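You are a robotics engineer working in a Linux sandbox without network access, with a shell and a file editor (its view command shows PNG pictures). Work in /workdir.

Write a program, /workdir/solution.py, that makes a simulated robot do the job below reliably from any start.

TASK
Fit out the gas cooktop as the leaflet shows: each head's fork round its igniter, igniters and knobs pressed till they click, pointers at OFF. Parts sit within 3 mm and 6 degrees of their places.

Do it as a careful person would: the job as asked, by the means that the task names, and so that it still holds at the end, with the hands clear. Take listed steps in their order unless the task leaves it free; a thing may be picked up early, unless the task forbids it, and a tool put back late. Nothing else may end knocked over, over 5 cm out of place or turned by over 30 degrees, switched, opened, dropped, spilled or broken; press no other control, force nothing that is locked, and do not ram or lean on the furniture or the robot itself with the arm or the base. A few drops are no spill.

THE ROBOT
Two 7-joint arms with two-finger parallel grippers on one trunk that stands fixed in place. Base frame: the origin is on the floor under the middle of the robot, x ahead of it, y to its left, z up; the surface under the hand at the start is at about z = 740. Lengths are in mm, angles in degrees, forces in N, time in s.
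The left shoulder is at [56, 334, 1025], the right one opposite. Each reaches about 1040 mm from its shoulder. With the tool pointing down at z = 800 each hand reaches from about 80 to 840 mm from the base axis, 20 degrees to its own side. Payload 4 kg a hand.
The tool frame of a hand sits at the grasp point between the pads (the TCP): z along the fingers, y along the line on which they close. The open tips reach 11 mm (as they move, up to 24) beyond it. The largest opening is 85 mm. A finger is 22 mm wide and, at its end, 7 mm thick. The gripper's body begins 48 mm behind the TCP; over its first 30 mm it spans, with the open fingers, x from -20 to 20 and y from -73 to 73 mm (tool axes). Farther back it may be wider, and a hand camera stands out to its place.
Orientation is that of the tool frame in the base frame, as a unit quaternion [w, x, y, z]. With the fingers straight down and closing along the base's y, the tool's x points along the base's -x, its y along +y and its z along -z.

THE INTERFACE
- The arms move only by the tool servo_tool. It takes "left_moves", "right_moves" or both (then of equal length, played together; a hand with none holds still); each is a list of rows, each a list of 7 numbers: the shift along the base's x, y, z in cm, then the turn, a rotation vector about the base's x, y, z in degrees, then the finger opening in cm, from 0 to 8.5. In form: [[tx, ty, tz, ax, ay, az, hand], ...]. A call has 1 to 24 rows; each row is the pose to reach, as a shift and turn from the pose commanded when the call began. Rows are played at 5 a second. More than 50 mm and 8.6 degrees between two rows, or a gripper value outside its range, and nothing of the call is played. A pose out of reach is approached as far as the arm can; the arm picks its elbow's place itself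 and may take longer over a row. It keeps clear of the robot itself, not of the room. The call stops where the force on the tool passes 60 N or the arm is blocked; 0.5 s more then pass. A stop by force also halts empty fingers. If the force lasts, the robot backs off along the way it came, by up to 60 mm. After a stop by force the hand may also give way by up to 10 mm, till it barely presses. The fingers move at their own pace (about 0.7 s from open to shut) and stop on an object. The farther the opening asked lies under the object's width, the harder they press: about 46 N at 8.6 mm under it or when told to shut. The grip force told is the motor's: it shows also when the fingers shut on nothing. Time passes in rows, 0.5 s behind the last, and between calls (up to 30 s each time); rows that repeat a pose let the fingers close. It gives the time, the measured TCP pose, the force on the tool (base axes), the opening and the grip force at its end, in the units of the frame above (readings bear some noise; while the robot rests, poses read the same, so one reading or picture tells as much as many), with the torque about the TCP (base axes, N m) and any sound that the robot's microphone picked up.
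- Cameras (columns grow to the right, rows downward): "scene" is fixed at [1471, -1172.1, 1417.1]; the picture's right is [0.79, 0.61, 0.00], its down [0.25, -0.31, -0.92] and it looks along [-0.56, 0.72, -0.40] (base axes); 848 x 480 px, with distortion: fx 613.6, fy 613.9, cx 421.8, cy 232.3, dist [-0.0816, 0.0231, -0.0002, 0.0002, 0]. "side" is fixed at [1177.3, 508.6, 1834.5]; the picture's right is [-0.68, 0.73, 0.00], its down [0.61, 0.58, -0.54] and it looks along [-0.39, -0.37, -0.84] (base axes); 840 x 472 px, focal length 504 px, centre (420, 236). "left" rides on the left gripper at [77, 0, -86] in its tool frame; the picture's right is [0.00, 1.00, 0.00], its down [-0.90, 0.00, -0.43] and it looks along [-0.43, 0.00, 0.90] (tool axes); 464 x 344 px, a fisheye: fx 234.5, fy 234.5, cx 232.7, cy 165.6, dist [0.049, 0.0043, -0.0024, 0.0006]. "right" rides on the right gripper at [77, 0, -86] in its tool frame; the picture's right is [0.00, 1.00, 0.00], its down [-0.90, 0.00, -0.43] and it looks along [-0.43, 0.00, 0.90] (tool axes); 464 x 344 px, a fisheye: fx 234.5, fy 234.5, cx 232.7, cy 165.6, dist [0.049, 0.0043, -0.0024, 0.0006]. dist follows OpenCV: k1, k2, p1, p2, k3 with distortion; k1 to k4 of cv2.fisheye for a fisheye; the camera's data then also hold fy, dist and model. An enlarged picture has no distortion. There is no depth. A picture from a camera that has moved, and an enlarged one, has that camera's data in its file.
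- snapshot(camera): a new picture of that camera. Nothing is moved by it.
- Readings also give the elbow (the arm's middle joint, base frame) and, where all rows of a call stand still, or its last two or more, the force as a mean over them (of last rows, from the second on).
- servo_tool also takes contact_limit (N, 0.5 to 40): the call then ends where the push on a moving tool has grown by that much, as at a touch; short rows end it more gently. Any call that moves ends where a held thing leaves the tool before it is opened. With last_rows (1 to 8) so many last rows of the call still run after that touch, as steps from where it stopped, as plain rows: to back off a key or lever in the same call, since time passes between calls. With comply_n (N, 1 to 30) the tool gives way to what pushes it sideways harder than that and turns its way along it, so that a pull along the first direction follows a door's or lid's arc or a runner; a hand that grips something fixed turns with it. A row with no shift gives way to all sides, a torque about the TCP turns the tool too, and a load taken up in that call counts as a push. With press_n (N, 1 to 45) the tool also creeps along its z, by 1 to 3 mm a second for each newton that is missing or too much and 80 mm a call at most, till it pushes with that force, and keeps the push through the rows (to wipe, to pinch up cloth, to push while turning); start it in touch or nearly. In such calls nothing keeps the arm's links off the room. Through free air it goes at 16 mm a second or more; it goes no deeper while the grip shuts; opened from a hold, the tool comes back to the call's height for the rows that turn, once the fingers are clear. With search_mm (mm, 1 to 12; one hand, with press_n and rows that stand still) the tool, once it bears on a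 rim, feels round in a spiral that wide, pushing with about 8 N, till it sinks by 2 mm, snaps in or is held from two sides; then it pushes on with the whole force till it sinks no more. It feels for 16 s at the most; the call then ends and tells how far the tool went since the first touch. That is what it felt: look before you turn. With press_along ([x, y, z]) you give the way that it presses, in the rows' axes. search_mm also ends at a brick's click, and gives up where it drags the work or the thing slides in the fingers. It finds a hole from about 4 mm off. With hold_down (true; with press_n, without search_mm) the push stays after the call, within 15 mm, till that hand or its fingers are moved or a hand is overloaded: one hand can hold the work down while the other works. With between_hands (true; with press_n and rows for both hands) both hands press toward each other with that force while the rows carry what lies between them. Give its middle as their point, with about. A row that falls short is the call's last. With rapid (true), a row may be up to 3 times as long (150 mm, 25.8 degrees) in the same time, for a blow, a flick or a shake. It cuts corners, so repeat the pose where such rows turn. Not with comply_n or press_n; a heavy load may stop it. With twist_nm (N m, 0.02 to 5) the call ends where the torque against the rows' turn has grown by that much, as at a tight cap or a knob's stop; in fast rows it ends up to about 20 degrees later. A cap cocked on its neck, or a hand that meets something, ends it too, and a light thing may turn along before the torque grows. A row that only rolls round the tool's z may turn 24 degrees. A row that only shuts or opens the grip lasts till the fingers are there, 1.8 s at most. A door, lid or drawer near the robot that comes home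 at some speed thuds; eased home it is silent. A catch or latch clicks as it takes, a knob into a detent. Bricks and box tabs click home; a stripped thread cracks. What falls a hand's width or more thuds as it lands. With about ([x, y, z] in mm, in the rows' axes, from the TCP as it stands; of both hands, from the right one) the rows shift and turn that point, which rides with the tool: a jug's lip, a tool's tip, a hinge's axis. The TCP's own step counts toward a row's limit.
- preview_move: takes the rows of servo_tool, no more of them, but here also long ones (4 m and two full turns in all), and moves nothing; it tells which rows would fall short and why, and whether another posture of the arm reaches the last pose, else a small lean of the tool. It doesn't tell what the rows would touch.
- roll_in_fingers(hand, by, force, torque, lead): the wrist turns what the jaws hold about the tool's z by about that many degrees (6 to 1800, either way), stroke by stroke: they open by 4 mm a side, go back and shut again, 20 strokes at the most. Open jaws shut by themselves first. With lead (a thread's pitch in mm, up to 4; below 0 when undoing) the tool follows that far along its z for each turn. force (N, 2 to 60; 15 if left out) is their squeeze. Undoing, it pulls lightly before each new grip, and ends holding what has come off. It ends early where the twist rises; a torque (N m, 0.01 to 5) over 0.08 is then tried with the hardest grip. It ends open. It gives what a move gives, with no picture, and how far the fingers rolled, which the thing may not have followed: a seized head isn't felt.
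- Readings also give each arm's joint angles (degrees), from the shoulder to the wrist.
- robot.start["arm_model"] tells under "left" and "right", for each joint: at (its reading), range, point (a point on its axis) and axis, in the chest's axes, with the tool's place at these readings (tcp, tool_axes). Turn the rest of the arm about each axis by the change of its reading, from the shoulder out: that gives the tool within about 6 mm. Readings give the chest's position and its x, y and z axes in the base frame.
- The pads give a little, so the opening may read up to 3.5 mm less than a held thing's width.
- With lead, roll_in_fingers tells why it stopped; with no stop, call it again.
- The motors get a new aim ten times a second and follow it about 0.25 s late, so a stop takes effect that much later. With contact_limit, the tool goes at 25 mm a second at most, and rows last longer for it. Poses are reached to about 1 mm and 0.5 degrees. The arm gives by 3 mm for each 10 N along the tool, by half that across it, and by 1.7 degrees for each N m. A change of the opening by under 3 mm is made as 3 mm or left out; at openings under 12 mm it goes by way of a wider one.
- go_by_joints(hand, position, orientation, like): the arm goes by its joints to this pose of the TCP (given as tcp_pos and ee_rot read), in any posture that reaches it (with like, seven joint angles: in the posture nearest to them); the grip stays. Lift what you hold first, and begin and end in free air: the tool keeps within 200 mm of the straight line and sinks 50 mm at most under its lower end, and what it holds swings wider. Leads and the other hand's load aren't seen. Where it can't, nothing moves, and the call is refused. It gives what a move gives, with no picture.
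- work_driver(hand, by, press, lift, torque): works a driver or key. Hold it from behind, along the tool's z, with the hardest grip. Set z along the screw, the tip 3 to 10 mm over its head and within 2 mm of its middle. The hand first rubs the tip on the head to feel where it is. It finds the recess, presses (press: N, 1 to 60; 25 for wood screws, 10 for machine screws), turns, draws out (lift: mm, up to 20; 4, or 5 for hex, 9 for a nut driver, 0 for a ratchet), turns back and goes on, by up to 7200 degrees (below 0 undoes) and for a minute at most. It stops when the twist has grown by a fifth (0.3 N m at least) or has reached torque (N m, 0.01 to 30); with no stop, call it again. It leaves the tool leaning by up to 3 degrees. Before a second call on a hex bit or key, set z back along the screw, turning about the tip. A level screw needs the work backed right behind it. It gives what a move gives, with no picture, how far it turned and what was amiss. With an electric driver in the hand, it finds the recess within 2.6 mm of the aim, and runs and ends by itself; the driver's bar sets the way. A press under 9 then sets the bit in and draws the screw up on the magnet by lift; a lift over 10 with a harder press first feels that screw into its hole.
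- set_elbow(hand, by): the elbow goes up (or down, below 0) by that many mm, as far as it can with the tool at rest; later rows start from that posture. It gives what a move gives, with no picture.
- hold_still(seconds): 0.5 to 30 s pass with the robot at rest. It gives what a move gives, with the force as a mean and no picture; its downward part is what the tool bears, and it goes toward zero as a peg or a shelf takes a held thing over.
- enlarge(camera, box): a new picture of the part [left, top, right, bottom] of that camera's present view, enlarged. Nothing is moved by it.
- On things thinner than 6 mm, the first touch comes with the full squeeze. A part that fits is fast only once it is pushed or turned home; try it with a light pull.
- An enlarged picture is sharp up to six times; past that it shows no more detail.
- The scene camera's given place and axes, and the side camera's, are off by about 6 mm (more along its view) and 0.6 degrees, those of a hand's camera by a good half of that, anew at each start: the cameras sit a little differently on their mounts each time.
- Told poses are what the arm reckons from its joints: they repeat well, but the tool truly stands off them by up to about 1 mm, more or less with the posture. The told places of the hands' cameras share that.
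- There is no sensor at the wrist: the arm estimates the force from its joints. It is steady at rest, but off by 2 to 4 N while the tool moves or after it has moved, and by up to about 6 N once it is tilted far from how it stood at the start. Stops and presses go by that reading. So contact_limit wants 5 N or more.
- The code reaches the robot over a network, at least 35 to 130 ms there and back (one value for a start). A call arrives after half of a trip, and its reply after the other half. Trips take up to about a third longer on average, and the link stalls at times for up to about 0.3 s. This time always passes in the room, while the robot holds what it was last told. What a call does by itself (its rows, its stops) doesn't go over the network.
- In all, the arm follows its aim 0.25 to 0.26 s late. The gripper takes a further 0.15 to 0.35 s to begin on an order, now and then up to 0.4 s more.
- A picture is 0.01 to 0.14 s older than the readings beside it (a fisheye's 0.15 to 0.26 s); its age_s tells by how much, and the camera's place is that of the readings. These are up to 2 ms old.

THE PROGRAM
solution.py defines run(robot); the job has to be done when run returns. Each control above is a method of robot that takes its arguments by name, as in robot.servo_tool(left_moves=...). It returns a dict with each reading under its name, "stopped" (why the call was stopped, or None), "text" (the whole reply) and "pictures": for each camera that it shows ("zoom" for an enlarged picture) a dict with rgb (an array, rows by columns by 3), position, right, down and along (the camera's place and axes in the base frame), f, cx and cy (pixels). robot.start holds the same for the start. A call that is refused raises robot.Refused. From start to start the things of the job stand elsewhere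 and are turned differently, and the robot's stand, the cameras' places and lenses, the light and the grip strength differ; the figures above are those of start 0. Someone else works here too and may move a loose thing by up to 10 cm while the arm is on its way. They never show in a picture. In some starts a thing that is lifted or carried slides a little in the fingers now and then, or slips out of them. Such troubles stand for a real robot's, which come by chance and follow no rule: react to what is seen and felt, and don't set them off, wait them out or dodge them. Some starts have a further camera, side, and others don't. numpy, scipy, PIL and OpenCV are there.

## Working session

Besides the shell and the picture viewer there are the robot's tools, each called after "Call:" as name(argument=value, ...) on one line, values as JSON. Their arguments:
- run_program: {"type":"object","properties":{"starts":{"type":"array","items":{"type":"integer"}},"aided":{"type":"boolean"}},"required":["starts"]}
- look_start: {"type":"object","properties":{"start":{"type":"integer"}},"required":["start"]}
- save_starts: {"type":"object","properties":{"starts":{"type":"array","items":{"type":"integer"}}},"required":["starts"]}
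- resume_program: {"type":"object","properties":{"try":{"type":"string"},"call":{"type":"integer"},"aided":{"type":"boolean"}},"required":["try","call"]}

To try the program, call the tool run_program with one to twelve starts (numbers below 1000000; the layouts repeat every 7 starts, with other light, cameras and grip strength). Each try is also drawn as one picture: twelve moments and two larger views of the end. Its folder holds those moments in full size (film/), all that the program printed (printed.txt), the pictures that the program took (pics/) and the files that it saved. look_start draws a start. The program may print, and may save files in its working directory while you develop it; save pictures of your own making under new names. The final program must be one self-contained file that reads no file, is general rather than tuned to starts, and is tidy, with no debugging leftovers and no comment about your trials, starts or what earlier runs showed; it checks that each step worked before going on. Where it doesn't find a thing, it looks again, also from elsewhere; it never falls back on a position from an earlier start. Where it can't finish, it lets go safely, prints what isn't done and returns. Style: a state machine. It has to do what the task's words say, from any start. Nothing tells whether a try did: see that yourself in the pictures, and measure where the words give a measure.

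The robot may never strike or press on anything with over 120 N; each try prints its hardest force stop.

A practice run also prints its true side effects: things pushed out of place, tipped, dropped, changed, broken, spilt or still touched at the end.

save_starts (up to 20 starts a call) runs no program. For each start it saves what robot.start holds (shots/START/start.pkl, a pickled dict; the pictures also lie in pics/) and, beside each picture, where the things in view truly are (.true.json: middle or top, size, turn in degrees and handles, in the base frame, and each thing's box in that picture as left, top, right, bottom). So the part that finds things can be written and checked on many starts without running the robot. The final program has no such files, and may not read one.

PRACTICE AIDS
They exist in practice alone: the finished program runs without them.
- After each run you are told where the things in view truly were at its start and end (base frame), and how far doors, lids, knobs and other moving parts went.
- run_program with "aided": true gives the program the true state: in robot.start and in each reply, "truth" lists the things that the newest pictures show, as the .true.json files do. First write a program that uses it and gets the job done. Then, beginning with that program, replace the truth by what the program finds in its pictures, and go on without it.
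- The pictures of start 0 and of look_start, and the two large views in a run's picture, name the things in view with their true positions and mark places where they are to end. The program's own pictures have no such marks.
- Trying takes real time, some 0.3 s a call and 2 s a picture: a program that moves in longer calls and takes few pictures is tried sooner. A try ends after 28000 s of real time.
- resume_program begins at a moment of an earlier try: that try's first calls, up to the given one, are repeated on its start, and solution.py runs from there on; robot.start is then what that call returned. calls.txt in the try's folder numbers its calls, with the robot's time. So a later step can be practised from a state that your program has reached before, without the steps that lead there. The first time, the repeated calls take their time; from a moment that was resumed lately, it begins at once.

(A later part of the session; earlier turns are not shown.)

```bash
cd /workdir && cat src/4_arms* src/5_planner*
```

```text
# ---------------------------------------------------------------- arms

MOUNT = frame((77, 0, -85.5), (0, -25.5, 0)) @ level(0, 0, 0, 90)     # the hand camera in the tool frame
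UPPER_ARM, FOREARM, WRIST = 421.0, 314.5, 309.5
LINK = 60.0         # the radius kept clear round the upper arm and the forearm
READY_JOINTS = [-3, 18, 15, 83, -8, 70, 18]     # at the home pose, with the elbow a little inboard
ROWS_PER_CALL = 24
DOWN = [0, 0, -1]


def leg(start, end, step):
    """Rows from one pose to another that begin and end gently, `step` mm apart at the most."""
    length = max(np.linalg.norm(end[:3, 3] - start[:3, 3]) / step, np.linalg.norm(turn_between(start, end)) / 5)
    count = max(int(np.ceil(1.5 * length)), 1)
    return [blend(start, end, part * part * (3 - 2 * part)) for part in np.arange(1, count + 1) / count]


class Arm:
    """One arm with its gripper and its camera."""

    def __init__(self, robot, name, obstacles):
        self.robot, self.name, self.side, self.obstacles = robot, name, 1 if name == 'left' else -1, obstacles
        self.chest, self.lens = frame(robot.start['chest position']), robot.start['pictures'][name]
        self.model = {key: np.array(value) for key, value in robot.start['arm_model'][name].items()}
        self.shoulder = apply(self.chest, (58, self.side * 335, 0))
        self.mount, self.opening, self.clicked, self.snags = MOUNT, 85.0, False, []
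        self.read(robot.start)
        self.first_pose = self.pose

    def read(self, reply):
        w, x, y, z = reply[self.name + '_ee_rot']
        self.pose = frame(reply[self.name + '_tcp_pos'], Rotation.from_quat([x, y, z, w]).as_rotvec(degrees=True))
        self.joints = np.array(reply[self.name + '_joint angles'])
        self.width = reply[self.name + '_gripper_width']
        self.squeeze = reply[self.name + '_grip_force']
        self.stopped = reply.get('stopped')
        self.clicked |= any(sound in str(reply.get('heard')) for sound in ('snap', 'click'))

    def room(self, elbows, wrists):
        """How far the links keep clear of the obstacles, for stacks of elbow and wrist positions."""
        shares = np.linspace(0.2, 1, 5)[:, None, None]
        points = np.vstack([self.shoulder + (elbows - self.shoulder) * shares, elbows + (wrists - elbows) * shares])
        gaps = [thing.shape.gap(apply(inverse(thing.pose), points.reshape(-1, 3) - [0, 0, LINK]))
                for thing in self.obstacles if thing.pose is not None]
        return np.reshape(gaps, (-1, len(elbows))).min(0) - LINK

    def strain(self, poses):
        """How awkward each of a stack of tool poses is; infinite where the arm should not go.

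        Poses like one at which something went wrong (a snag) count as more awkward."""
        line, heading = poses[:, :3, 3] - WRIST * poses[:, :3, 2] - self.shoulder, heading_of(poses)
        reach, along = np.linalg.norm(line, axis=1), unit(line)
        inward, swivel = unit(np.cross([0, 0, -self.side], along)), np.radians(8 + 0.18 * self.side * heading)[:, None]
        lift = np.cos(swivel) * np.cross(inward, along) * self.side + np.sin(swivel) * inward
        ahead = (UPPER_ARM ** 2 - FOREARM ** 2 + reach ** 2) / (2 * reach)
        elbow = along * ahead[:, None] + lift * np.sqrt(np.maximum(UPPER_ARM ** 2 - ahead ** 2, 0))[:, None]
        bend = np.degrees(np.arccos(np.clip((unit(line - elbow) * poses[:, :3, 2]).sum(1), -1, 1)))
        twist = np.abs(wrap(heading - np.degrees(np.arctan2(line[:, 1], line[:, 0]))))
        room = self.room(self.shoulder + elbow, self.shoulder + line)
        excess = [(reach - 680) / 30, (reach - 710) / 5, (32 - bend) / 12, (17 - bend) / 6, twist / 70,
                  (twist - 110) / 15, (30 - room) / 15, (-self.side * poses[:, 1, 3] - 130) / 40]
        cost = (np.maximum(excess, 0) ** 2).sum(0)
        for snag in self.snags:
            parallel = (poses[:, :3, :3] * snag[:3, :3]).sum((1, 2)) > 2.9
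            cost += 5 * parallel * (np.linalg.norm(poses[:, :2, 3] - snag[:2, 3], axis=1) < 30)
        return np.where((reach < 725) & (reach > 300) & (bend < 112) & (twist < 158) & (room > 0), cost, np.inf)

    def chain(self, joints):
        """At some joint angles: the tool's pose, a point on each joint's axis, and these axes."""
        pose, points, axes = self.chest, [], []
        for point, axis, turn in zip(self.model['point'], self.model['axis'], joints - self.model['at']):
            points, axes = points + [apply(pose, point)], axes + [pose[:3, :3] @ axis]
            pose = pose @ frame(point, axis * turn) @ frame(-point)
        return pose @ inverse(self.chest) @ self.first_pose, np.array(points), np.array(axes)

    def can_follow(self, poses):
        """Rehearse a way, turning the joints as little as possible like the robot does.

        True if they stay within their ranges and the links keep clear, or no less so than now."""
        rows = [row for a, b in zip([self.pose, *poses], poses) for row in leg(a, b, 45)]
        joints, links = [self.joints], []
        for row in rows + rows[-1:] * 3:
            tool, points, axes = self.chain(joints[-1])
            slopes = np.c_[np.cross(axes, tool[:3, 3] - points) / 1000, axes]
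            miss = np.r_[(row - tool)[:3, 3] / 1000, np.radians(turn_between(tool, row))]
            turn = slopes @ np.linalg.solve(slopes.T @ slopes + 1e-4 * np.eye(6), miss)
            joints, links = joints + [joints[-1] + np.degrees(turn)], links + [points[[3, 5]]]
        room, (low, high) = self.room(*np.swapaxes(links, 0, 1)), self.model['range'].T
        return (alike(tool, rows[-1], 5, 3) and room.min() > min(room[0] - 3, 0)
                and (np.min(joints, 0) > low - 3).all() and (np.max(joints, 0) < high + 3).all())

    def servo(self, poses, **options):
        """Play poses as rows; False if the robot stopped on the way."""
        origin = self.pose
        for first in range(0, len(poses), ROWS_PER_CALL):
            batch = poses[first:first + ROWS_PER_CALL]
            rows = [np.r_[(pose - origin)[:3, 3] / 10, turn_between(origin, pose), self.opening / 10].tolist()
                    for pose in batch]
            self.read(self.robot.servo_tool(**{self.name + '_moves': rows}, **options))
            if self.stopped:
                return False
            origin = batch[-1]
        return True

    def follow(self, poses, step=45.0):
        """Straight legs through the poses, then a short rest; True if the hand arrived."""
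        rows, last = [], self.pose
        for pose in poses:
            more = leg(last, pose, step)
            if rows and len(rows) + len(more) + 3 > ROWS_PER_CALL:
                if not self.servo(rows):
                    return False
                rows = []
            rows, last = rows + more, pose
        return self.servo(rows + [last] * 3) and alike(self.pose, last, 6, 4)

    def lower(self, pose, heights):
        """Come down over a pose in steps, each of which takes out the error of the one before."""
        return all(self.follow([raised(pose, height)], 25) for height in heights)

    def feel(self, pose, step, limit=8):
        """Go slowly to a pose, or as far as a touch; True if it got there."""
        count = int(np.ceil(np.linalg.norm((pose - self.pose)[:3, 3]) / step))
        rows = [blend(self.pose, pose, part) for part in np.arange(1, count + 1) / count]
        return self.servo(rows + [pose], contact_limit=limit)

    def grip(self, opening):
        self.opening = min(opening, 85.0)
        self.servo([self.pose])

    def press(self, force):
        """Push straight down, giving way to the sides, and ease off again."""
        self.servo([self.pose] * 8, press_n=force, press_along=DOWN, comply_n=2)
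        self.ease_off()

    def probe(self):
        """Feel round for the way in, from a rim."""
        self.servo([self.pose] * 3, press_n=10, press_along=DOWN, search_mm=4)
        self.ease_off()

    def ease_off(self):
        if not self.stopped:
            self.servo([self.pose] * 5, press_n=3, press_along=DOWN, comply_n=2)

    def stroke(self, shift):
        """Draw the finger tips sideways over what they touch, pressing on it lightly."""
        self.servo(leg(self.pose, shifted(self.pose, shift), 4) + [shifted(self.pose, shift)] * 3,
                   press_n=6, press_along=DOWN)

    def unfold(self, pose):
        """Go by the joints into the working posture, with the camera in front; True if that was reached.

        The upper arm is stood upright first, so that the elbow does not swing out to the side."""
        self.follow([raised(self.pose, max(pose[2, 3] + 20 - self.pose[2, 3], 0))])
        erect, turned = tool_pose(self.shoulder + [FOREARM, 0, UPPER_ARM - WRIST], 0, 0), float(self.joints[0])
        for goal, joints in ((erect, [turned, 0, turned, 90, 0, 90, 0]), (pose, READY_JOINTS)):
            x, y, z, w = Rotation.from_matrix(goal[:3, :3]).as_quat().tolist()
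            self.read(self.robot.go_by_joints(hand=self.name, position=goal[:3, 3].tolist(),
                                              orientation=[w, x, y, z], like=joints))
            if self.stopped:
                return False
        self.read(self.robot.hold_still(seconds=0.5))
        return alike(self.pose, pose, 6, 4)

    def picture(self, box):
        picture = self.robot.enlarge(camera=self.name, box=[int(edge) for edge in box])['pictures']['zoom']
        axes = np.transpose([picture['right'], picture['down'], picture['along']])
        told = frame(picture['position'], Rotation.from_matrix(axes).as_rotvec(degrees=True))
        self.pose = told @ inverse(MOUNT)
        return View(picture, self.pose @ self.mount, Thing(hand_shape(self.width), self.pose))

    def look(self, centre, radius):
        """A list with an enlarged picture of a ball in space; empty if its middle is out of view."""
        local = apply(inverse(self.pose @ self.mount), centre)
        angle, focal = np.arccos(unit(local)[2]), self.lens['f']
        pixel = [self.lens['cx'], self.lens['cy']] + unit(local[:2]) * focal * angle * (1 + 0.05 * angle ** 2)
        half = max(1.1 * focal * np.arcsin(min(radius / np.linalg.norm(local), 0.55)), 36)
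        size = self.lens['rgb'].shape[1::-1]
        if (pixel < 0).any() or (pixel > size).any():
            return []
        return [self.picture([*np.maximum(pixel - half, 0), *np.minimum(pixel + half, size)])]

    def calibrate(self):
        """Find where the camera really sits from the open pads in its picture."""
        self.mount = MOUNT
        views = [self.picture(box) for box in ([90, 180, 210, 300], [255, 180, 375, 300])]
        pads = views[0].hand
        for view in views:
            view.hand = None
        choose(pads, views, [pads.pose @ frame(d) for d in itertools.product(spread(12, 2), repeat=3)], 1.2)
        fit(pads, views, (4, 4, 4, 0.01, 0.01, 0.01), axes=pads.pose, windows=(2, 1.2))
        quality = fit(pads, views, (4, 4, 4, 0.35, 0.35, 0.35), axes=pads.pose, windows=(0.8, 0.5))
        self.mount = inverse(pads.pose) @ views[0].camera
        return quality > 0.7


# ---------------------------------------------------------------- planning

TILTS = np.arange(0, 36, 5)
LOOK = 70.0         # how far over a part the hand looks at it
TIPS = 5.0          # the opening at which the two finger tips are used as one


def tool_costs(arms, tools, cloud, things):
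    """What it costs each arm to come straight down to each of a stack of tool poses: [arm, pose]."""
    slope, tilt = np.degrees(np.arcsin(np.abs(tools[:, 2, 1]).clip(0, 1))), tilt_of(tools)
    costs = np.full((len(arms), len(tools)), np.inf)
    sound = (slope < 26) & (tilt > -37) & (tilt < 83)
    if sound.any():
        tools, high = tools[sound], raised(tools[sound], LOOK)
        tilting = [eased(high, part) for part in np.linspace(0, 1, 6)]
        strains = np.array([(arm.strain(tools) + np.max([arm.strain(p) for p in tilting], 0)) / 2 for arm in arms])
        for batch in np.array_split(np.flatnonzero(np.isfinite(strains).any(0)), 1 + len(tools) // 500):
            clouds = apply(tools[batch], cloud)
            over = clouds[..., 2] - clouds[..., 2].min(1, keepdims=True)
            clouds[..., 2] -= np.minimum(0.3 * over, 8) + 0.5
            gap = clearance(clouds, things)
            strains[:, batch] += np.where(gap > 1, np.maximum(10 - gap, 0) ** 2 / 16, np.inf)
        costs[:, sound] = strains + (slope[sound] / 8) ** 2 + ((tilt[sound] - tilt_of(tilting[-1])) / 25) ** 2
    return costs


class Grasps:
    """The ways to take a standing part, as tool poses in its frame: [turn about its axis, grip and tilt]."""

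    def __init__(self, shape):
        self.cloud = hand_cloud(shape.width)
        corner = frame((11, 0, -tip_reach(shape.width)))
        ways = [level(x, 0, shape.low, heading) @ tool_pose((0.18 * tilt - 11, 0, 0), 0, tilt) @ corner
                for x, heading in shape.grips for tilt in TILTS]
        self.poses = np.array([[level(0, 0, 0, turn * 360 / shape.turns) @ way for way in ways]
                               for turn in range(shape.turns)])
        own = clearance(apply(self.poses.reshape(-1, 4, 4), self.cloud) - [0, 0, 4], [Thing(shape, np.eye(4))])
        tilts = np.tile(((TILTS - 12) / 16) ** 2, len(shape.grips))
        self.own = np.where(own.reshape(shape.turns, -1) > 1.2, tilts, np.inf)

    def costs(self, arms, pose, things):
        """The cost of each grasp of the part at this pose among these things: [arm, turn, way]."""
        costs = tool_costs(arms, (pose @ self.poses).reshape(-1, 4, 4), self.cloud, things)
        return costs.reshape(len(arms), *self.own.shape) + self.own / 2


def pairings(pick, place):
    """The best grasp for both ends of a move, for each turn of the part at its end: costs and indices."""
    total = np.array([pick + np.roll(place, -turn, axis=1) for turn in range(pick.shape[1])])
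    total = total.reshape(len(total), -1)
    return total.min(1), np.transpose(np.unravel_index(total.argmin(1), pick.shape))


def turning(arm, start, end):
    """Two ways for the hand from one pose to another, tilted as usual on the way and never turning round the back:
    the direct one, and one that keeps farther from the robot."""
    ends = np.array([start, end])
    first, last = [[] if alike(pose, eased(pose), 1, 5) else [eased(pose)] for pose in ends]
    bearings = np.degrees(np.arctan2(*(ends[:, :3, 3] - arm.shoulder).T[1::-1]))
    headings = bearings + wrap(heading_of(ends) - bearings)
    middle = tool_pose(ends[:, :3, 3].mean(0), headings.mean(), tilt_of(eased(ends)).mean())
    direct = [middle] if np.ptp(headings) > 150 else []
    return [[start, *first, *by, *last, end] for by in (direct, [shifted(middle, (80, 0, 0))])]


def can_visit(arm, *tools):
    """Whether an arm can come down to these tool poses, one after another."""
    way = [arm.pose]
    for tool in tools:
        way += [*turning(arm, way[-1], raised(tool, LOOK))[0], tool, raised(tool, LOOK)]
    return arm.can_follow(way)


class Holds:
    """The ways to take a part that lies anyhow: tool poses in its frame, each with some spins about its axis."""

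    def __init__(self, part, arms, things):
        self.part, self.arms, self.things, self.cloud = part, arms, things, hand_cloud(part.shape.width)
        self.lean = lean_of(part.pose)
        slope = part.pose[2 if 3 < self.lean < 170 else 1]
        self.downhill = np.degrees(np.arctan2(-slope[1], -slope[0]))
        self.poses = np.array([level(0, 0, z, self.downhill + turn) @ tool_pose((0, 0, 0), 0, tilt)
                               @ frame((across, 0, depth - tip_reach(part.shape.width)))
                               for turn in (0, 180) for z in part.shape.bands for tilt in range(-180, 180, 10)
                               for across, depth in ((0, 8), (0, 4), (-7, 3.5), (7, 3.5))])
        self.spins = [level(0, 0, 0, spin) for spin in (spread(24, 8) if 25 < self.lean < 155 else range(0, 360, 20))]

    def sound(self, pose, wanted, spin):
        """Those of the wanted holds in which the hand is tilted within bounds and clear of the part."""
        tools = pose @ spin @ self.poses
        sound = wanted & (np.abs(tilt_of(tools) - 23) < 60)
        sound[sound] = clearance(apply(tools[sound], self.cloud), [Thing(self.part.shape, pose)]) > 1.2
        return sound

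    def costs(self, poses, wanted=True, spin=np.eye(4)):
        """[pose, arm, hold] for poses of the part that differ only in their place and their turn about the vertical."""
        sound, costs = self.sound(poses[0], wanted, spin), np.full((len(poses), len(self.arms), len(self.poses)), np.inf)
        for row, pose in zip(costs, poses):
            row[:, sound] = tool_costs(self.arms, pose @ spin @ self.poses[sound], self.cloud, self.things)
        return costs

    def as_it_lies(self):
        return np.vstack([spin @ self.poses[self.sound(self.part.pose, True, spin)] for spin in self.spins])


def plan_righting(holds, spots):
    """How to stand a fallen part up on one of the spots, or else lay it so that this can be done next.

    Returns the cost, the arm, the grasp and the pose in which the part is let go; None if there is no way."""
    part, arms, grasps, shape = holds.part, holds.arms, holds.poses, holds.part.shape

    def set_down(lean):
        attitude = frame(turn=(0, lean, 0)) @ level(0, 0, 0, -holds.downhill)
        attitude = shifted(attitude, -np.r_[shape.middle(attitude)[:2], apply(attitude, shape.hull)[:, 2].min()])
        return [spot @ level(0, 0, 0, yaw) @ attitude for spot in spots for yaw in range(0, 360, 30)]

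    def standing(wanted):
        return np.vstack([holds.costs(set_down(lean), wanted) + lean / 12 for lean in leans])

    def first_possible(total, ends):
        """The cheapest choice that stands a rehearsal."""
        while np.isfinite(total.min()):
            end, arm, grasp = np.unravel_index(total.argmin(), total.shape)
            spin = holds.spins[picks[:, arm, grasp].argmin()]
            tools = part.pose @ spin @ grasps[grasp], ends[end] @ grasps[grasp]
            if can_visit(arms[arm], *tools):
                return total.min(), arms[arm], spin @ grasps[grasp], ends[end] @ inverse(spin)
            parallel = (grasps[:, :3, :3] * grasps[grasp, :3, :3]).sum((1, 2)) > 2.99
            total[end if can_visit(arms[arm], tools[0]) else slice(None), arm, parallel] = np.inf

    leans = shape.leans if holds.lean > 25 else [0]
    picks = np.vstack([holds.costs([part.pose], spin=spin) for spin in holds.spins])
    pick = picks.min(0)
    plan = first_possible(pick + standing(np.isfinite(pick).any(0)), [pose for lean in leans for pose in set_down(lean)])
    if plan or holds.lean < 25 or not np.isfinite(pick.min()):
        return plan
    ends = set_down(90)
    lying = holds.costs(ends)
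    onward = (lying + standing(np.isfinite(lying).any((0, 1))).min(0)).min((1, 2))
    onward[[apart(end, part.pose) < 30 and end[:3, 2] @ part.pose[:3, 2] > 0.9 for end in ends]] = np.inf
    return first_possible(pick + lying + onward[:, None, None], ends)


def ways_out(part, grasps, arms, things):
    """The first legs of ways along which a part could slide to where it can be taken, the nearest first."""
    hull, middle = apply(part.pose, part.shape.hull) + [0, 0, 3], part.shape.middle(part.pose)
    tools, cloud = part.pose @ grasps[::1 + len(grasps) // 250], hand_cloud(part.shape.width)
    cooktop = next(thing for thing in things if thing.shape is COOKTOP)
    below = hull[:, 2].max() < cooktop.pose[2, 3]
    cells = np.array([*itertools.product(spread(176, 4), spread(176, 4), [0])])
    if not below:
        cells = cells[np.abs(apply(inverse(cooktop.pose), middle + cells)).max(1) < 205]
    for thing in things:
        wall, points = [Thing(BODY, thing.pose) if thing is cooktop and below else thing], hull[::1 + len(hull) // 100]
        cells = cells[clearance(points + cells[:, None], wall) >= min(clearance(points[None], wall)[0], 0) - 3]
    free, queue = set(map(tuple, cells)), [(0, [(0, 0, 0)])]
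    while queue:
        length, way = heapq.heappop(queue)
        end = np.array(way[-1])
        if (length > 8 and not (end % 12).any() and clearance(hull[None] + end, [cooktop])[0] > (1 if below else -4)
                and tool_costs(arms, shifted(tools, end), cloud, things).min() < 14):
            yield from (np.array(way[:count][-1]) for count in (13, 7, 4))
        for step in itertools.product((-4, 0, 4), (-4, 0, 4), [0]):
            if tuple(end + step) in free:
                free.remove(tuple(end + step))
                heapq.heappush(queue, (length + np.linalg.norm(step), way + [tuple(end + step)]))


def stroke_for(part, shift):
    """How the finger tips must go to shift a part: an igniter on its side rolls, half as far as they go."""
    if part.shape is not IGNITER or lean_of(part.pose) < 45:
        return shift * 1.2
    across = unit(np.cross(part.pose[:3, 2], DOWN))
    shift = shift * min(1.2, 12 / max(abs(shift @ across), 1))
    return shift + across * (shift @ across)


def plan_drag(part, grasps, arms, things):
    """How to draw a part toward room for one of its grasps: the cost, the arm, its pose and its stroke, or None."""
    hull, middle = apply(part.pose, part.shape.hull), part.shape.middle(part.pose)
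    tops = hull[hull[:, 2] > hull[:, 2].max() - 2.5]
    tops = tops[::1 + len(tops) // 12]
    tops = np.vstack([tops + 3 * unit((middle - tops) * [1, 1, 0]), [*middle[:2], hull[:, 2].max()]])
    ways, cloud = [(0, -8), (0, 0), (0, 8), (15, 10), (30, 10)], hand_cloud(TIPS - PLAY)
    tools = np.array([tool_pose(top, heading, tilt) @ frame((across, 0, -tip_reach(TIPS)))
                      for top in tops for heading in range(-105, 106, 15) for tilt, across in ways])
    at_start = tool_costs(arms, tools, cloud, things) + tilt_of(tools) / 5
    for shift in itertools.islice(ways_out(part, grasps, arms, things), 45 if np.isfinite(at_start.min()) else 0):
        stroke = stroke_for(part, shift)
        costs = at_start + tool_costs(arms, shifted(tools, stroke), cloud, things)
        for arm, tool in zip(*np.unravel_index(np.argsort(costs, None)[:5], costs.shape)):
            if np.isfinite(costs[arm, tool]) and can_visit(arms[arm], tools[tool]):
                return costs[arm, tool], arms[arm], tools[tool], stroke


def plan_views(spot, distance, count, arms, things):
    """An arm, and tool poses from which its camera sees a spot from different sides, with little in the way."""
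    ring = spot + np.array([level(0, 0, 0, yaw)[:3, 0] * distance / 12 for yaw in range(0, 360, 45)])
    aims = [MOUNT @ frame(turn=(up, 0, 0)) @ frame(turn=(0, aside, 0)) @ frame((0, 0, distance))
            for up in (10, 22) for aside in (-18, 0, 18)]
    turned = [(tool_pose(spot, heading, tilt), aim) for heading in range(-75, 76, 25) for tilt in (0, 12, 24, 35)
              for aim in aims]
    tools = np.array([pose @ frame(-aim[:3, 3]) for pose, aim in turned])
    eyes = (tools @ MOUNT)[:, :3, 3]
    hidden = [np.any([thing.hides(ring, eye, 0) for thing in things], 0).mean() for eye in eyes]
    sides = unit(eyes - spot)
    costs = tool_costs(arms, raised(tools, -15), hand_cloud(85 - PLAY), things)
    plans = []
    for arm, cost in zip(arms, costs + 12 * np.array(hidden) + 4 * (1 - sides[:, 2])):
        total, poses = 0, []
        for _ in range(count):
            total, best = total + min(cost.min(), 99), cost.argmin()
            poses += [tools[best]] if np.isfinite(cost[best]) else []
            cost = np.where(sides @ sides[best] > np.cos(0.38), np.inf, cost)
        plans.append((total, arm, poses))
    return min(plans, key=lambda plan: plan[0])[1:]


def route(arm, end, cloud, things):
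    """The lowest way for an arm to a tool pose that keeps the cloud clear: up, across and down; None if none."""
    def clear(a, b):
        count = 2 + int(max(np.linalg.norm((b - a)[:3, 3]) / 10, np.linalg.norm(turn_between(a, b)) / 4))
        poses = np.array([blend(a, b, part) for part in np.linspace(0, 1, count)])
        return clearance(apply(poses, cloud) - [0, 0, 14], things).min() > 10

    def at(pose, height):
        return raised(pose, max(height - pose[2, 3], 0))

    lowest = min(arm.pose[2, 3], end[2, 3])
    for height, turns in itertools.product(lowest + np.arange(0, 345, 15), turning(arm, arm.pose, end)):
        corners = [at(corner, height) for corner in turns]
        if all(clear(a, b) for a, b in zip(corners, corners[1:])):
            stops = [arm.pose, *corners, end]
            way = [b for a, b in zip(stops, stops[1:]) if not np.allclose(a, b)] or [end]
            if arm.can_follow(way):
                return way
```

```bash
cd /workdir && sed -n 1,330p src/6_job*
```

```text
# ---------------------------------------------------------------- the job

WIDE = [92, 0, 372, 280]
RELAY_SPOTS = [(-55, -62, 0), (-120, -70, 0), (20, -130, 0), (150, 10, 0), (-180, -70, 0),     # in the cooktop's frame
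               *itertools.product((-440, -330, 330, 440), (-120, -40, 60), [-PLATE])]
SEARCH_SPOTS = np.array([*itertools.product((510.0, 690, 870, 330), range(-540, 541, 180))])
MOST_TRIES = 12
MOST_REFUSALS = 10


class Seat:
    """Where a part belongs, in the cooktop's frame.

    entry: how far over that pose the part begins to engage; under: the seat of the part that carries it."""

    def __init__(self, name, shape, pose, entry, under=None, clicks=False):
        self.name, self.shape, self.pose, self.entry, self.under = name, shape, pose, entry, under
        self.clicks, self.part = clicks, None


def leaflet_steps():
    """The seats, step by step as the leaflet orders them."""
    igniters, heads, caps, knobs, grates = {}, {}, {}, {}, {}
    for (size, (x, y, r)), spindle in zip(BURNERS.items(), SPINDLES):
        igniters[size] = Seat(size + ' igniter', IGNITER, level(x, y + r + 12, 1.5), 8, clicks=True)
        heads[size] = Seat(size + ' head', HEADS[size], level(x, y, 8), 27)
        caps[size] = Seat(size + ' cap', CAPS[size], level(x, y, 15), 5, heads[size])
        knobs[size] = Seat(size + ' knob', KNOB, level(*spindle, 5.5), 13, clicks=True)
        grates[size] = Seat(size + ' grate', GRATE, level(x, y, 0), 5)
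    x, y, _ = BURNERS['large']
    flame_ring = Seat('flame ring', FLAME_RING, level(x, y, 14.3), 5, heads['large'])
    caps['large'] = Seat('large cap', CAPS['large'], level(x, y, 23.2), 5, flame_ring)
    wok_ring = Seat('wok ring', WOK_RING, level(x, y, 45.7), 6.3, grates['large'])
    return [list(step) for step in (igniters.values(), heads.values(), [flame_ring], caps.values(),
                                    knobs.values(), grates.values(), [wok_ring])]


class Move:
    """One part's way into a seat: by which arm and grasp, and turned by how much from the seat's pose.

    A move with a stroke has no seat: the finger tips only draw the part aside."""

    def __init__(self, cost, part, seat, arm, grasp, turn=0, stroke=None):
        self.cost, self.part, self.seat, self.arm, self.grasp, self.turn = cost, part, seat, arm, grasp, turn
        self.origin, self.held, self.pushes, self.stroke = part.pose, inverse(grasp), [25, 35, 45], stroke


class Job:
    """The state machine: each state is a method that returns the next one."""

    def __init__(self, robot):
        self.cooktop, self.leaflet, self.rack = Thing(COOKTOP, None), Thing(LEAFLET, None), Thing(RACK, None)
        self.arms = [Arm(robot, name, [Thing(POSTS, frame()), self.leaflet]) for name in ('left', 'right')]
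        self.robot, self.steps = robot, leaflet_steps()
        self.seats = [seat for step in self.steps for seat in step]
        self.parts = [Thing(seat.shape, None) for seat in self.seats]
        self.tries = {part: 0 for part in self.parts}
        self.grasps = {shape: Grasps(shape) for shape in {seat.shape for seat in self.seats}}
        self.table, self.move = Thing(TABLE, level(0, 0, 740)), None
        self.unsearched = {part: list(SEARCH_SPOTS) for part in self.parts}

    def run(self):
        state, refusals = self.set_up, 0
        while state:
            try:
                state = state()
            except self.robot.Refused as refusal:
                refusals += 1
                if state == self.finish or refusals > MOST_REFUSALS:
                    print('The robot refused to go on:', refusal)
                    state = self.report
                elif self.move and self.holding():
                    state = self.put_back
                else:
                    state = self.hunt if self.leaflet.pose is not None else self.finish

    # ------------------------------------------------------------ what is known

    def things(self, without=None):
        everything = [self.table, self.cooktop, self.leaflet, self.rack, *self.parts]
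        return [thing for thing in everything if thing.pose is not None and thing is not without]

    def near(self, thing, reach=200):
        return [other for other in self.things(thing)
                if other.shape in (TABLE, COOKTOP, LEAFLET) or apart(other.pose, thing.pose) < reach]

    def over_table(self, height):
        return self.table.pose[2, 3] + height

    def ground(self, point):
        """The point on the plate or on the table that is under another."""
        inside = np.abs(apply(inverse(self.cooktop.pose), (*point[:2], 0))[:2]).max() < 200
        return np.r_[point[:2], self.over_table(PLATE * inside)]

    def rested(self, part):
        """A part as the planning takes it: not sunk into the plate or the table by an error of sight."""
        lowest = apply(part.pose, part.shape.hull)[:, 2].min()
        surface = self.over_table(PLATE * (lowest > self.over_table(PLATE - 5)))
        return Thing(part.shape, raised(part.pose, max(surface - lowest, 0)))

    def forget(self, part):
        """Give up a part's place; it is to be searched for from there outward."""
        last = part.shape.middle(part.pose)[:2]
        spots = sorted(SEARCH_SPOTS, key=lambda spot: np.linalg.norm(spot - last))
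        part.pose, self.unsearched[part] = None, [last, *spots]

    def seated(self):
        return [seat.part for seat in self.seats if seat.part]

    def loose(self):
        return [part for part in self.parts if part not in self.seated()]

    def place(self, seat, turn=0):
        origin = frame(seat.pose[:3, 3])
        return upright(self.cooktop.pose @ origin) @ inverse(origin) @ seat.pose @ level(0, 0, 0, turn)

    def goal(self):
        """The tool pose that puts the held part into its seat, leaning toward the middle of what carries it."""
        move = self.move
        place = self.place(move.seat, move.turn)
        if move.seat.under:
            place[:2, 3] += 0.65 * (move.seat.under.part.pose - place)[:2, 3]
        return place @ inverse(move.held)

    # ------------------------------------------------------------ moving

    def home(self, arm):
        return tool_pose((540, arm.side * 430, self.over_table(320)), 0, 10)

    def park(self, arm):
        """Send an arm home, and restore its posture if that has drifted."""
        if not self.go(arm, self.home(arm)) or np.abs(arm.joints - READY_JOINTS).max() > 15:
            arm.unfold(self.home(arm))

    def travel(self, arm, pose, load=None):
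        """Take the hand to a pose over everything in the way, once the other hand has made room."""
        other = self.arms[arm is self.arms[0]]
        if other.pose[1, 3] * other.side < 400 or other.pose[2, 3] < self.over_table(280):
            self.park(other)
        return self.go(arm, pose, load)

    def go(self, arm, pose, load=None):
        cloud = hand_cloud(max(arm.width, arm.opening) - PLAY)
        if load:
            cloud = np.vstack([cloud, apply(self.move.held, load.shape.cloud(8))])
        for _ in range(2):
            way = route(arm, pose, cloud, self.things(load))
            if way and arm.follow(way, 35 if load else 48):
                return True
            if load and not self.holding():
                return False
            if not way:
                break
        arm.snags.append(pose)
        return False

    def set_down(self, pose, slack):
        """Lower the held part till it touches, and help it in if that is more than `slack` too high."""
        arm = self.move.arm
        arm.feel(raised(pose, -1.5), 2.5)
        for remedy in (lambda: arm.press(8), arm.probe):
            if self.holding() and arm.pose[2, 3] - pose[2, 3] > slack:
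                remedy()

    def holding(self):
        arm = self.move.arm
        return arm.opening == 0 and abs(arm.width - self.move.part.shape.width) < 4

    # ------------------------------------------------------------ seeing

    def close_up(self, arm, thing):
        return arm.look(thing.shape.middle(thing.pose), max(thing.shape.size + 10, 22))

    def look_round(self, spot, radius, distance, count):
        """The arm that looked, and its pictures of a ball in space from several sides."""
        (arm, poses), views = plan_views(spot, distance, count, self.arms, self.things()), []
        arm.opening = 85.0
        for pose in poses:
            self.travel(arm, pose)
            views += arm.look(spot, radius)
        return arm, views

    def sight(self, thing, views, reach, turn):
        """Refit a thing that is known within `reach` mm and `turn` degrees.

        Returns how well it matches, or 0 if it is not there."""
        before, others = thing.pose, self.near(thing)
        turn = turn if thing.shape.symmetry > 5 else 0
        choose(thing, views, around(thing.pose, reach, 1), 0.6, others)
        choose(thing, views, around(thing.pose, 0, 1, turn, 1), 0.4, others)
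        quality = fit(thing, views, (2, 2, 1, 0.01, 0.01, 3 if turn else 0.01), others)
        colours = [colour for colour in (view.colour(thing) for view in views) if colour]
        dark = colours and np.mean(colours, 0)[0] < 0.55
        if quality > 0.55 and (dark or thing.shape.colour != 'dark'):
            return quality
        thing.pose = before
        return 0

    def recognise(self, arm, thing):
        """Whether a thing is at about its pose, and fits there better than the others of its kind."""
        shape, pose = thing.shape, thing.pose
        views, turn = self.close_up(arm, thing), 4 if shape in (GRATE, RACK) else shape.symmetry / 2
        quality = self.sight(thing, views, 4, turn)
        return (quality > (0.75 if shape is RACK else 0) and self.share_in_view(views[0], thing) > 0.5
                and all(self.sight(Thing(rival, pose), views, 7, 180) < quality for rival in rivals(shape)))

    def inspect(self, part, spot):
        """Look closely for a part that lies anyhow at a spot; True if it is there."""
        shape, others = part.shape, self.things(part)
        _, views = self.look_round(spot, shape.size + 28, max(190, 2.2 * shape.size), 3)
        if len(views) < 2:
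            return False
        found = find_anyhow(shape, views, spot[:2], 22, spot[2] + spread(24, 6), 2 if shape is GRATE else 0.8, others)
        trials = [settle(Thing(shape, pose), views, others) for _, pose in best_few(shape, found, others, 20, 3, 12)]
        trials = [trial for trial in trials if could_rest(trial, others, 4) and convincing(trial, views, others)]
        if not trials:
            return False
        best = max(trials, key=lambda trial: agreement(trial, views, others))
        kin = [best] + [settle(Thing(rival, best.pose), views, others) for rival in rivals(shape)]
        if max(kin, key=lambda trial: agreement(trial, views, others)) is best:
            part.pose = best.pose
        return part.pose is not None

    def see_held(self):
        """Refit the part between the pads, where it may have slid; True if it is there."""
        move, arm, part = self.move, self.move.arm, self.move.part
        part.pose = arm.pose @ move.held
        if not self.holding():
            return False
        views = self.close_up(arm, part)
        part.pose = arm.pose @ move.held
        pads = level(*apply(arm.pose, (0, 0, tip_reach(arm.width) - 8)), heading_of(arm.pose))
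        slides = [pads @ frame((x, 0, z)) @ inverse(pads) for x in spread(3, 0.5) for z in spread(8, 1)]
        choose(part, views, np.array(slides) @ part.pose, 0.25)
        if part.shape.symmetry == 360:
            choose(part, views, around(part.pose, 0, 1, 12, 1), 0.3)
        quality = fit(part, views, (1, 0.4, 1.5, 1, 2, 2), axes=pads, windows=(0.9, 0.6))
        move.held = inverse(arm.pose) @ part.pose
        return quality > 0.45

    def see_seat(self, arm, seat):
        """Refit the cooktop from what lies round a seat, and the part that carries the seat."""
        spot, before = self.place(seat)[:3, 3], self.cooktop.pose
        views = arm.look(spot, 130) + (arm.look(spot, seat.shape.size + 22) if seat.shape.size < 50 else [])
        others = self.things(self.cooktop)
        choose(self.cooktop, views, around(before, 3, 0.75), 0.5, others)
        if fit(self.cooktop, views, (1.5, 1.5, 1.5, 0.1, 0.1, 0.3), others, frame(spot)) < 0.45:
            self.cooktop.pose = before
            return False
        for part in self.seated():
            part.pose = self.cooktop.pose @ inverse(before) @ part.pose
        base = seat.under and seat.under.part
        return not base or fit(base, views, (1, 1, 0.5, 0.1, 0.1, 1), self.things(base)) > 0.4

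    def verify(self, arm, view):
        """Refit the loose parts that a wide view shows, and forget those that are not where they were."""
        for part in self.loose():
            if part.pose is None or unit(view.eye - part.pose[:3, 3])[2] < 0.8 or self.share_in_view(view, part) < 0.8:
                continue
            if not self.sight(part, [view], 2, 2) and not self.sight(part, self.close_up(arm, part), 4, 6):
                self.forget(part)

    def scan(self, arm):
        """Look for the things whose place is not known among those that stand on the table in view."""
        view, z = arm.picture(WIDE), self.over_table(0)
        self.verify(arm, view)
        reach = 0.85 * (view.eye[2] - z)
        centre = view.eye + view.camera[:3, 2] * (z - view.eye[2]) / view.camera[2, 2]
        plan = Plan([view], centre[:2] - reach, centre[:2] + reach, 1.5)
        for shape in (GRATE, WOK_RING, RACK, *HEADS.values(), FLAME_RING, *CAPS.values(), KNOB, IGNITER):
            lost = [thing for thing in [*self.parts, self.rack] if thing.shape is shape and thing.pose is None]
            for pose in self.candidates(plan, shape, z, len(lost) + 3) if lost else []:
                thing = Thing(shape, pose)
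                if lost and self.is_free(thing) and self.recognise(arm, thing):
                    lost.pop().pose = thing.pose

    def candidates(self, plan, shape, z, count):
        yaws = np.arange(0, shape.symmetry, 3) if shape in (GRATE, RACK) else [90]
        poses = [pose for score, pose in plan.matches(shape, z, yaws, count) if score > 0.45]
        if shape is IGNITER and self.rack.pose is not None:
            poses = [self.rack.pose @ level(x, 0, 6.5) for x in (-45, 0, 45)] + poses
        return poses

    def share_in_view(self, view, thing):
        return view.shows(apply(thing.pose, thing.shape.edges[:, :3]), self.near(thing)).mean()

    def is_free(self, thing):
        """Whether a thing could stand there, beside those that are known."""
        cloud = apply(thing.pose, np.vstack([thing.shape.cloud(8), [0, 0, 0]])) + [0, 0, 4]
        others = [other for other in self.near(thing, 260) if other not in (self.leaflet, self.table)]
        return (clearance(cloud[None], others)[0] > -3.5
                and all(apart(other.pose, thing.pose) > 15 for other in others if other is not self.rack))

    # ------------------------------------------------------------ choosing

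    def free_spots(self, part):
        """The relay spots with room for a part, as seats, the nearest first."""
        spots = [Seat('relay', part.shape, level(*position), 0) for position in RELAY_SPOTS]
        footprints = apply(np.array([self.place(spot) for spot in spots]), part.shape.cloud(8)) + [0, 0, 3]
        spots = [spot for spot, room in zip(spots, clearance(footprints, self.things(part))) if room > 8]
        return sorted(spots, key=lambda spot: apart(self.place(spot), part.pose))

    def is_covered(self, part):
        """Whether a part lies so far under the plate's edge that it can't be lifted."""
        return clearance(apply(part.pose, part.shape.hull)[None] + [0, 0, 5], [self.cooktop])[0] < -4

    def best_move(self, part, seat):
        """The cheapest move that brings a part into a seat, if need be by way of a relay spot."""
        grasps, others = self.grasps[part.shape], self.things(part)
        turns = np.arange(part.shape.turns) * 360 / part.shape.turns
        pick = grasps.costs(self.arms, self.rested(part).pose, self.near(part, 400))
        if lean_of(part.pose) > 25 or self.is_covered(part):
            pick += np.inf
        place = grasps.costs(self.arms, self.place(seat), others)

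        def move(cost, to, turn, index):
            return Move(cost, part, to, self.arms[index[0]], grasps.poses[index[1], index[2]], turn)

        costs, indices = pairings(pick, place)
        costs = np.where(turns % part.shape.symmetry == 0, costs + np.abs(wrap(turns)) * 1e-4, np.inf)
        moves = [move(costs.min(), seat, turns[costs.argmin()], indices[costs.argmin()])]
        for spot in self.free_spots(part)[:8] if costs.min() > 4 and np.isfinite(pick.min()) else []:
            if apart(self.place(spot), part.pose) > 20:
                there = grasps.costs(self.arms, self.place(spot), others)
                (first, indices), (second, _) = pairings(pick, there), pairings(there, place)
                fits = (turns[:, None] + turns) % part.shape.symmetry == 0
                total = first + np.where(fits, second, np.inf).min(1) + 4
                moves.append(move(total.min(), spot, turns[total.argmin()], indices[total.argmin()]))
        return min(moves, key=lambda move: move.cost)
```

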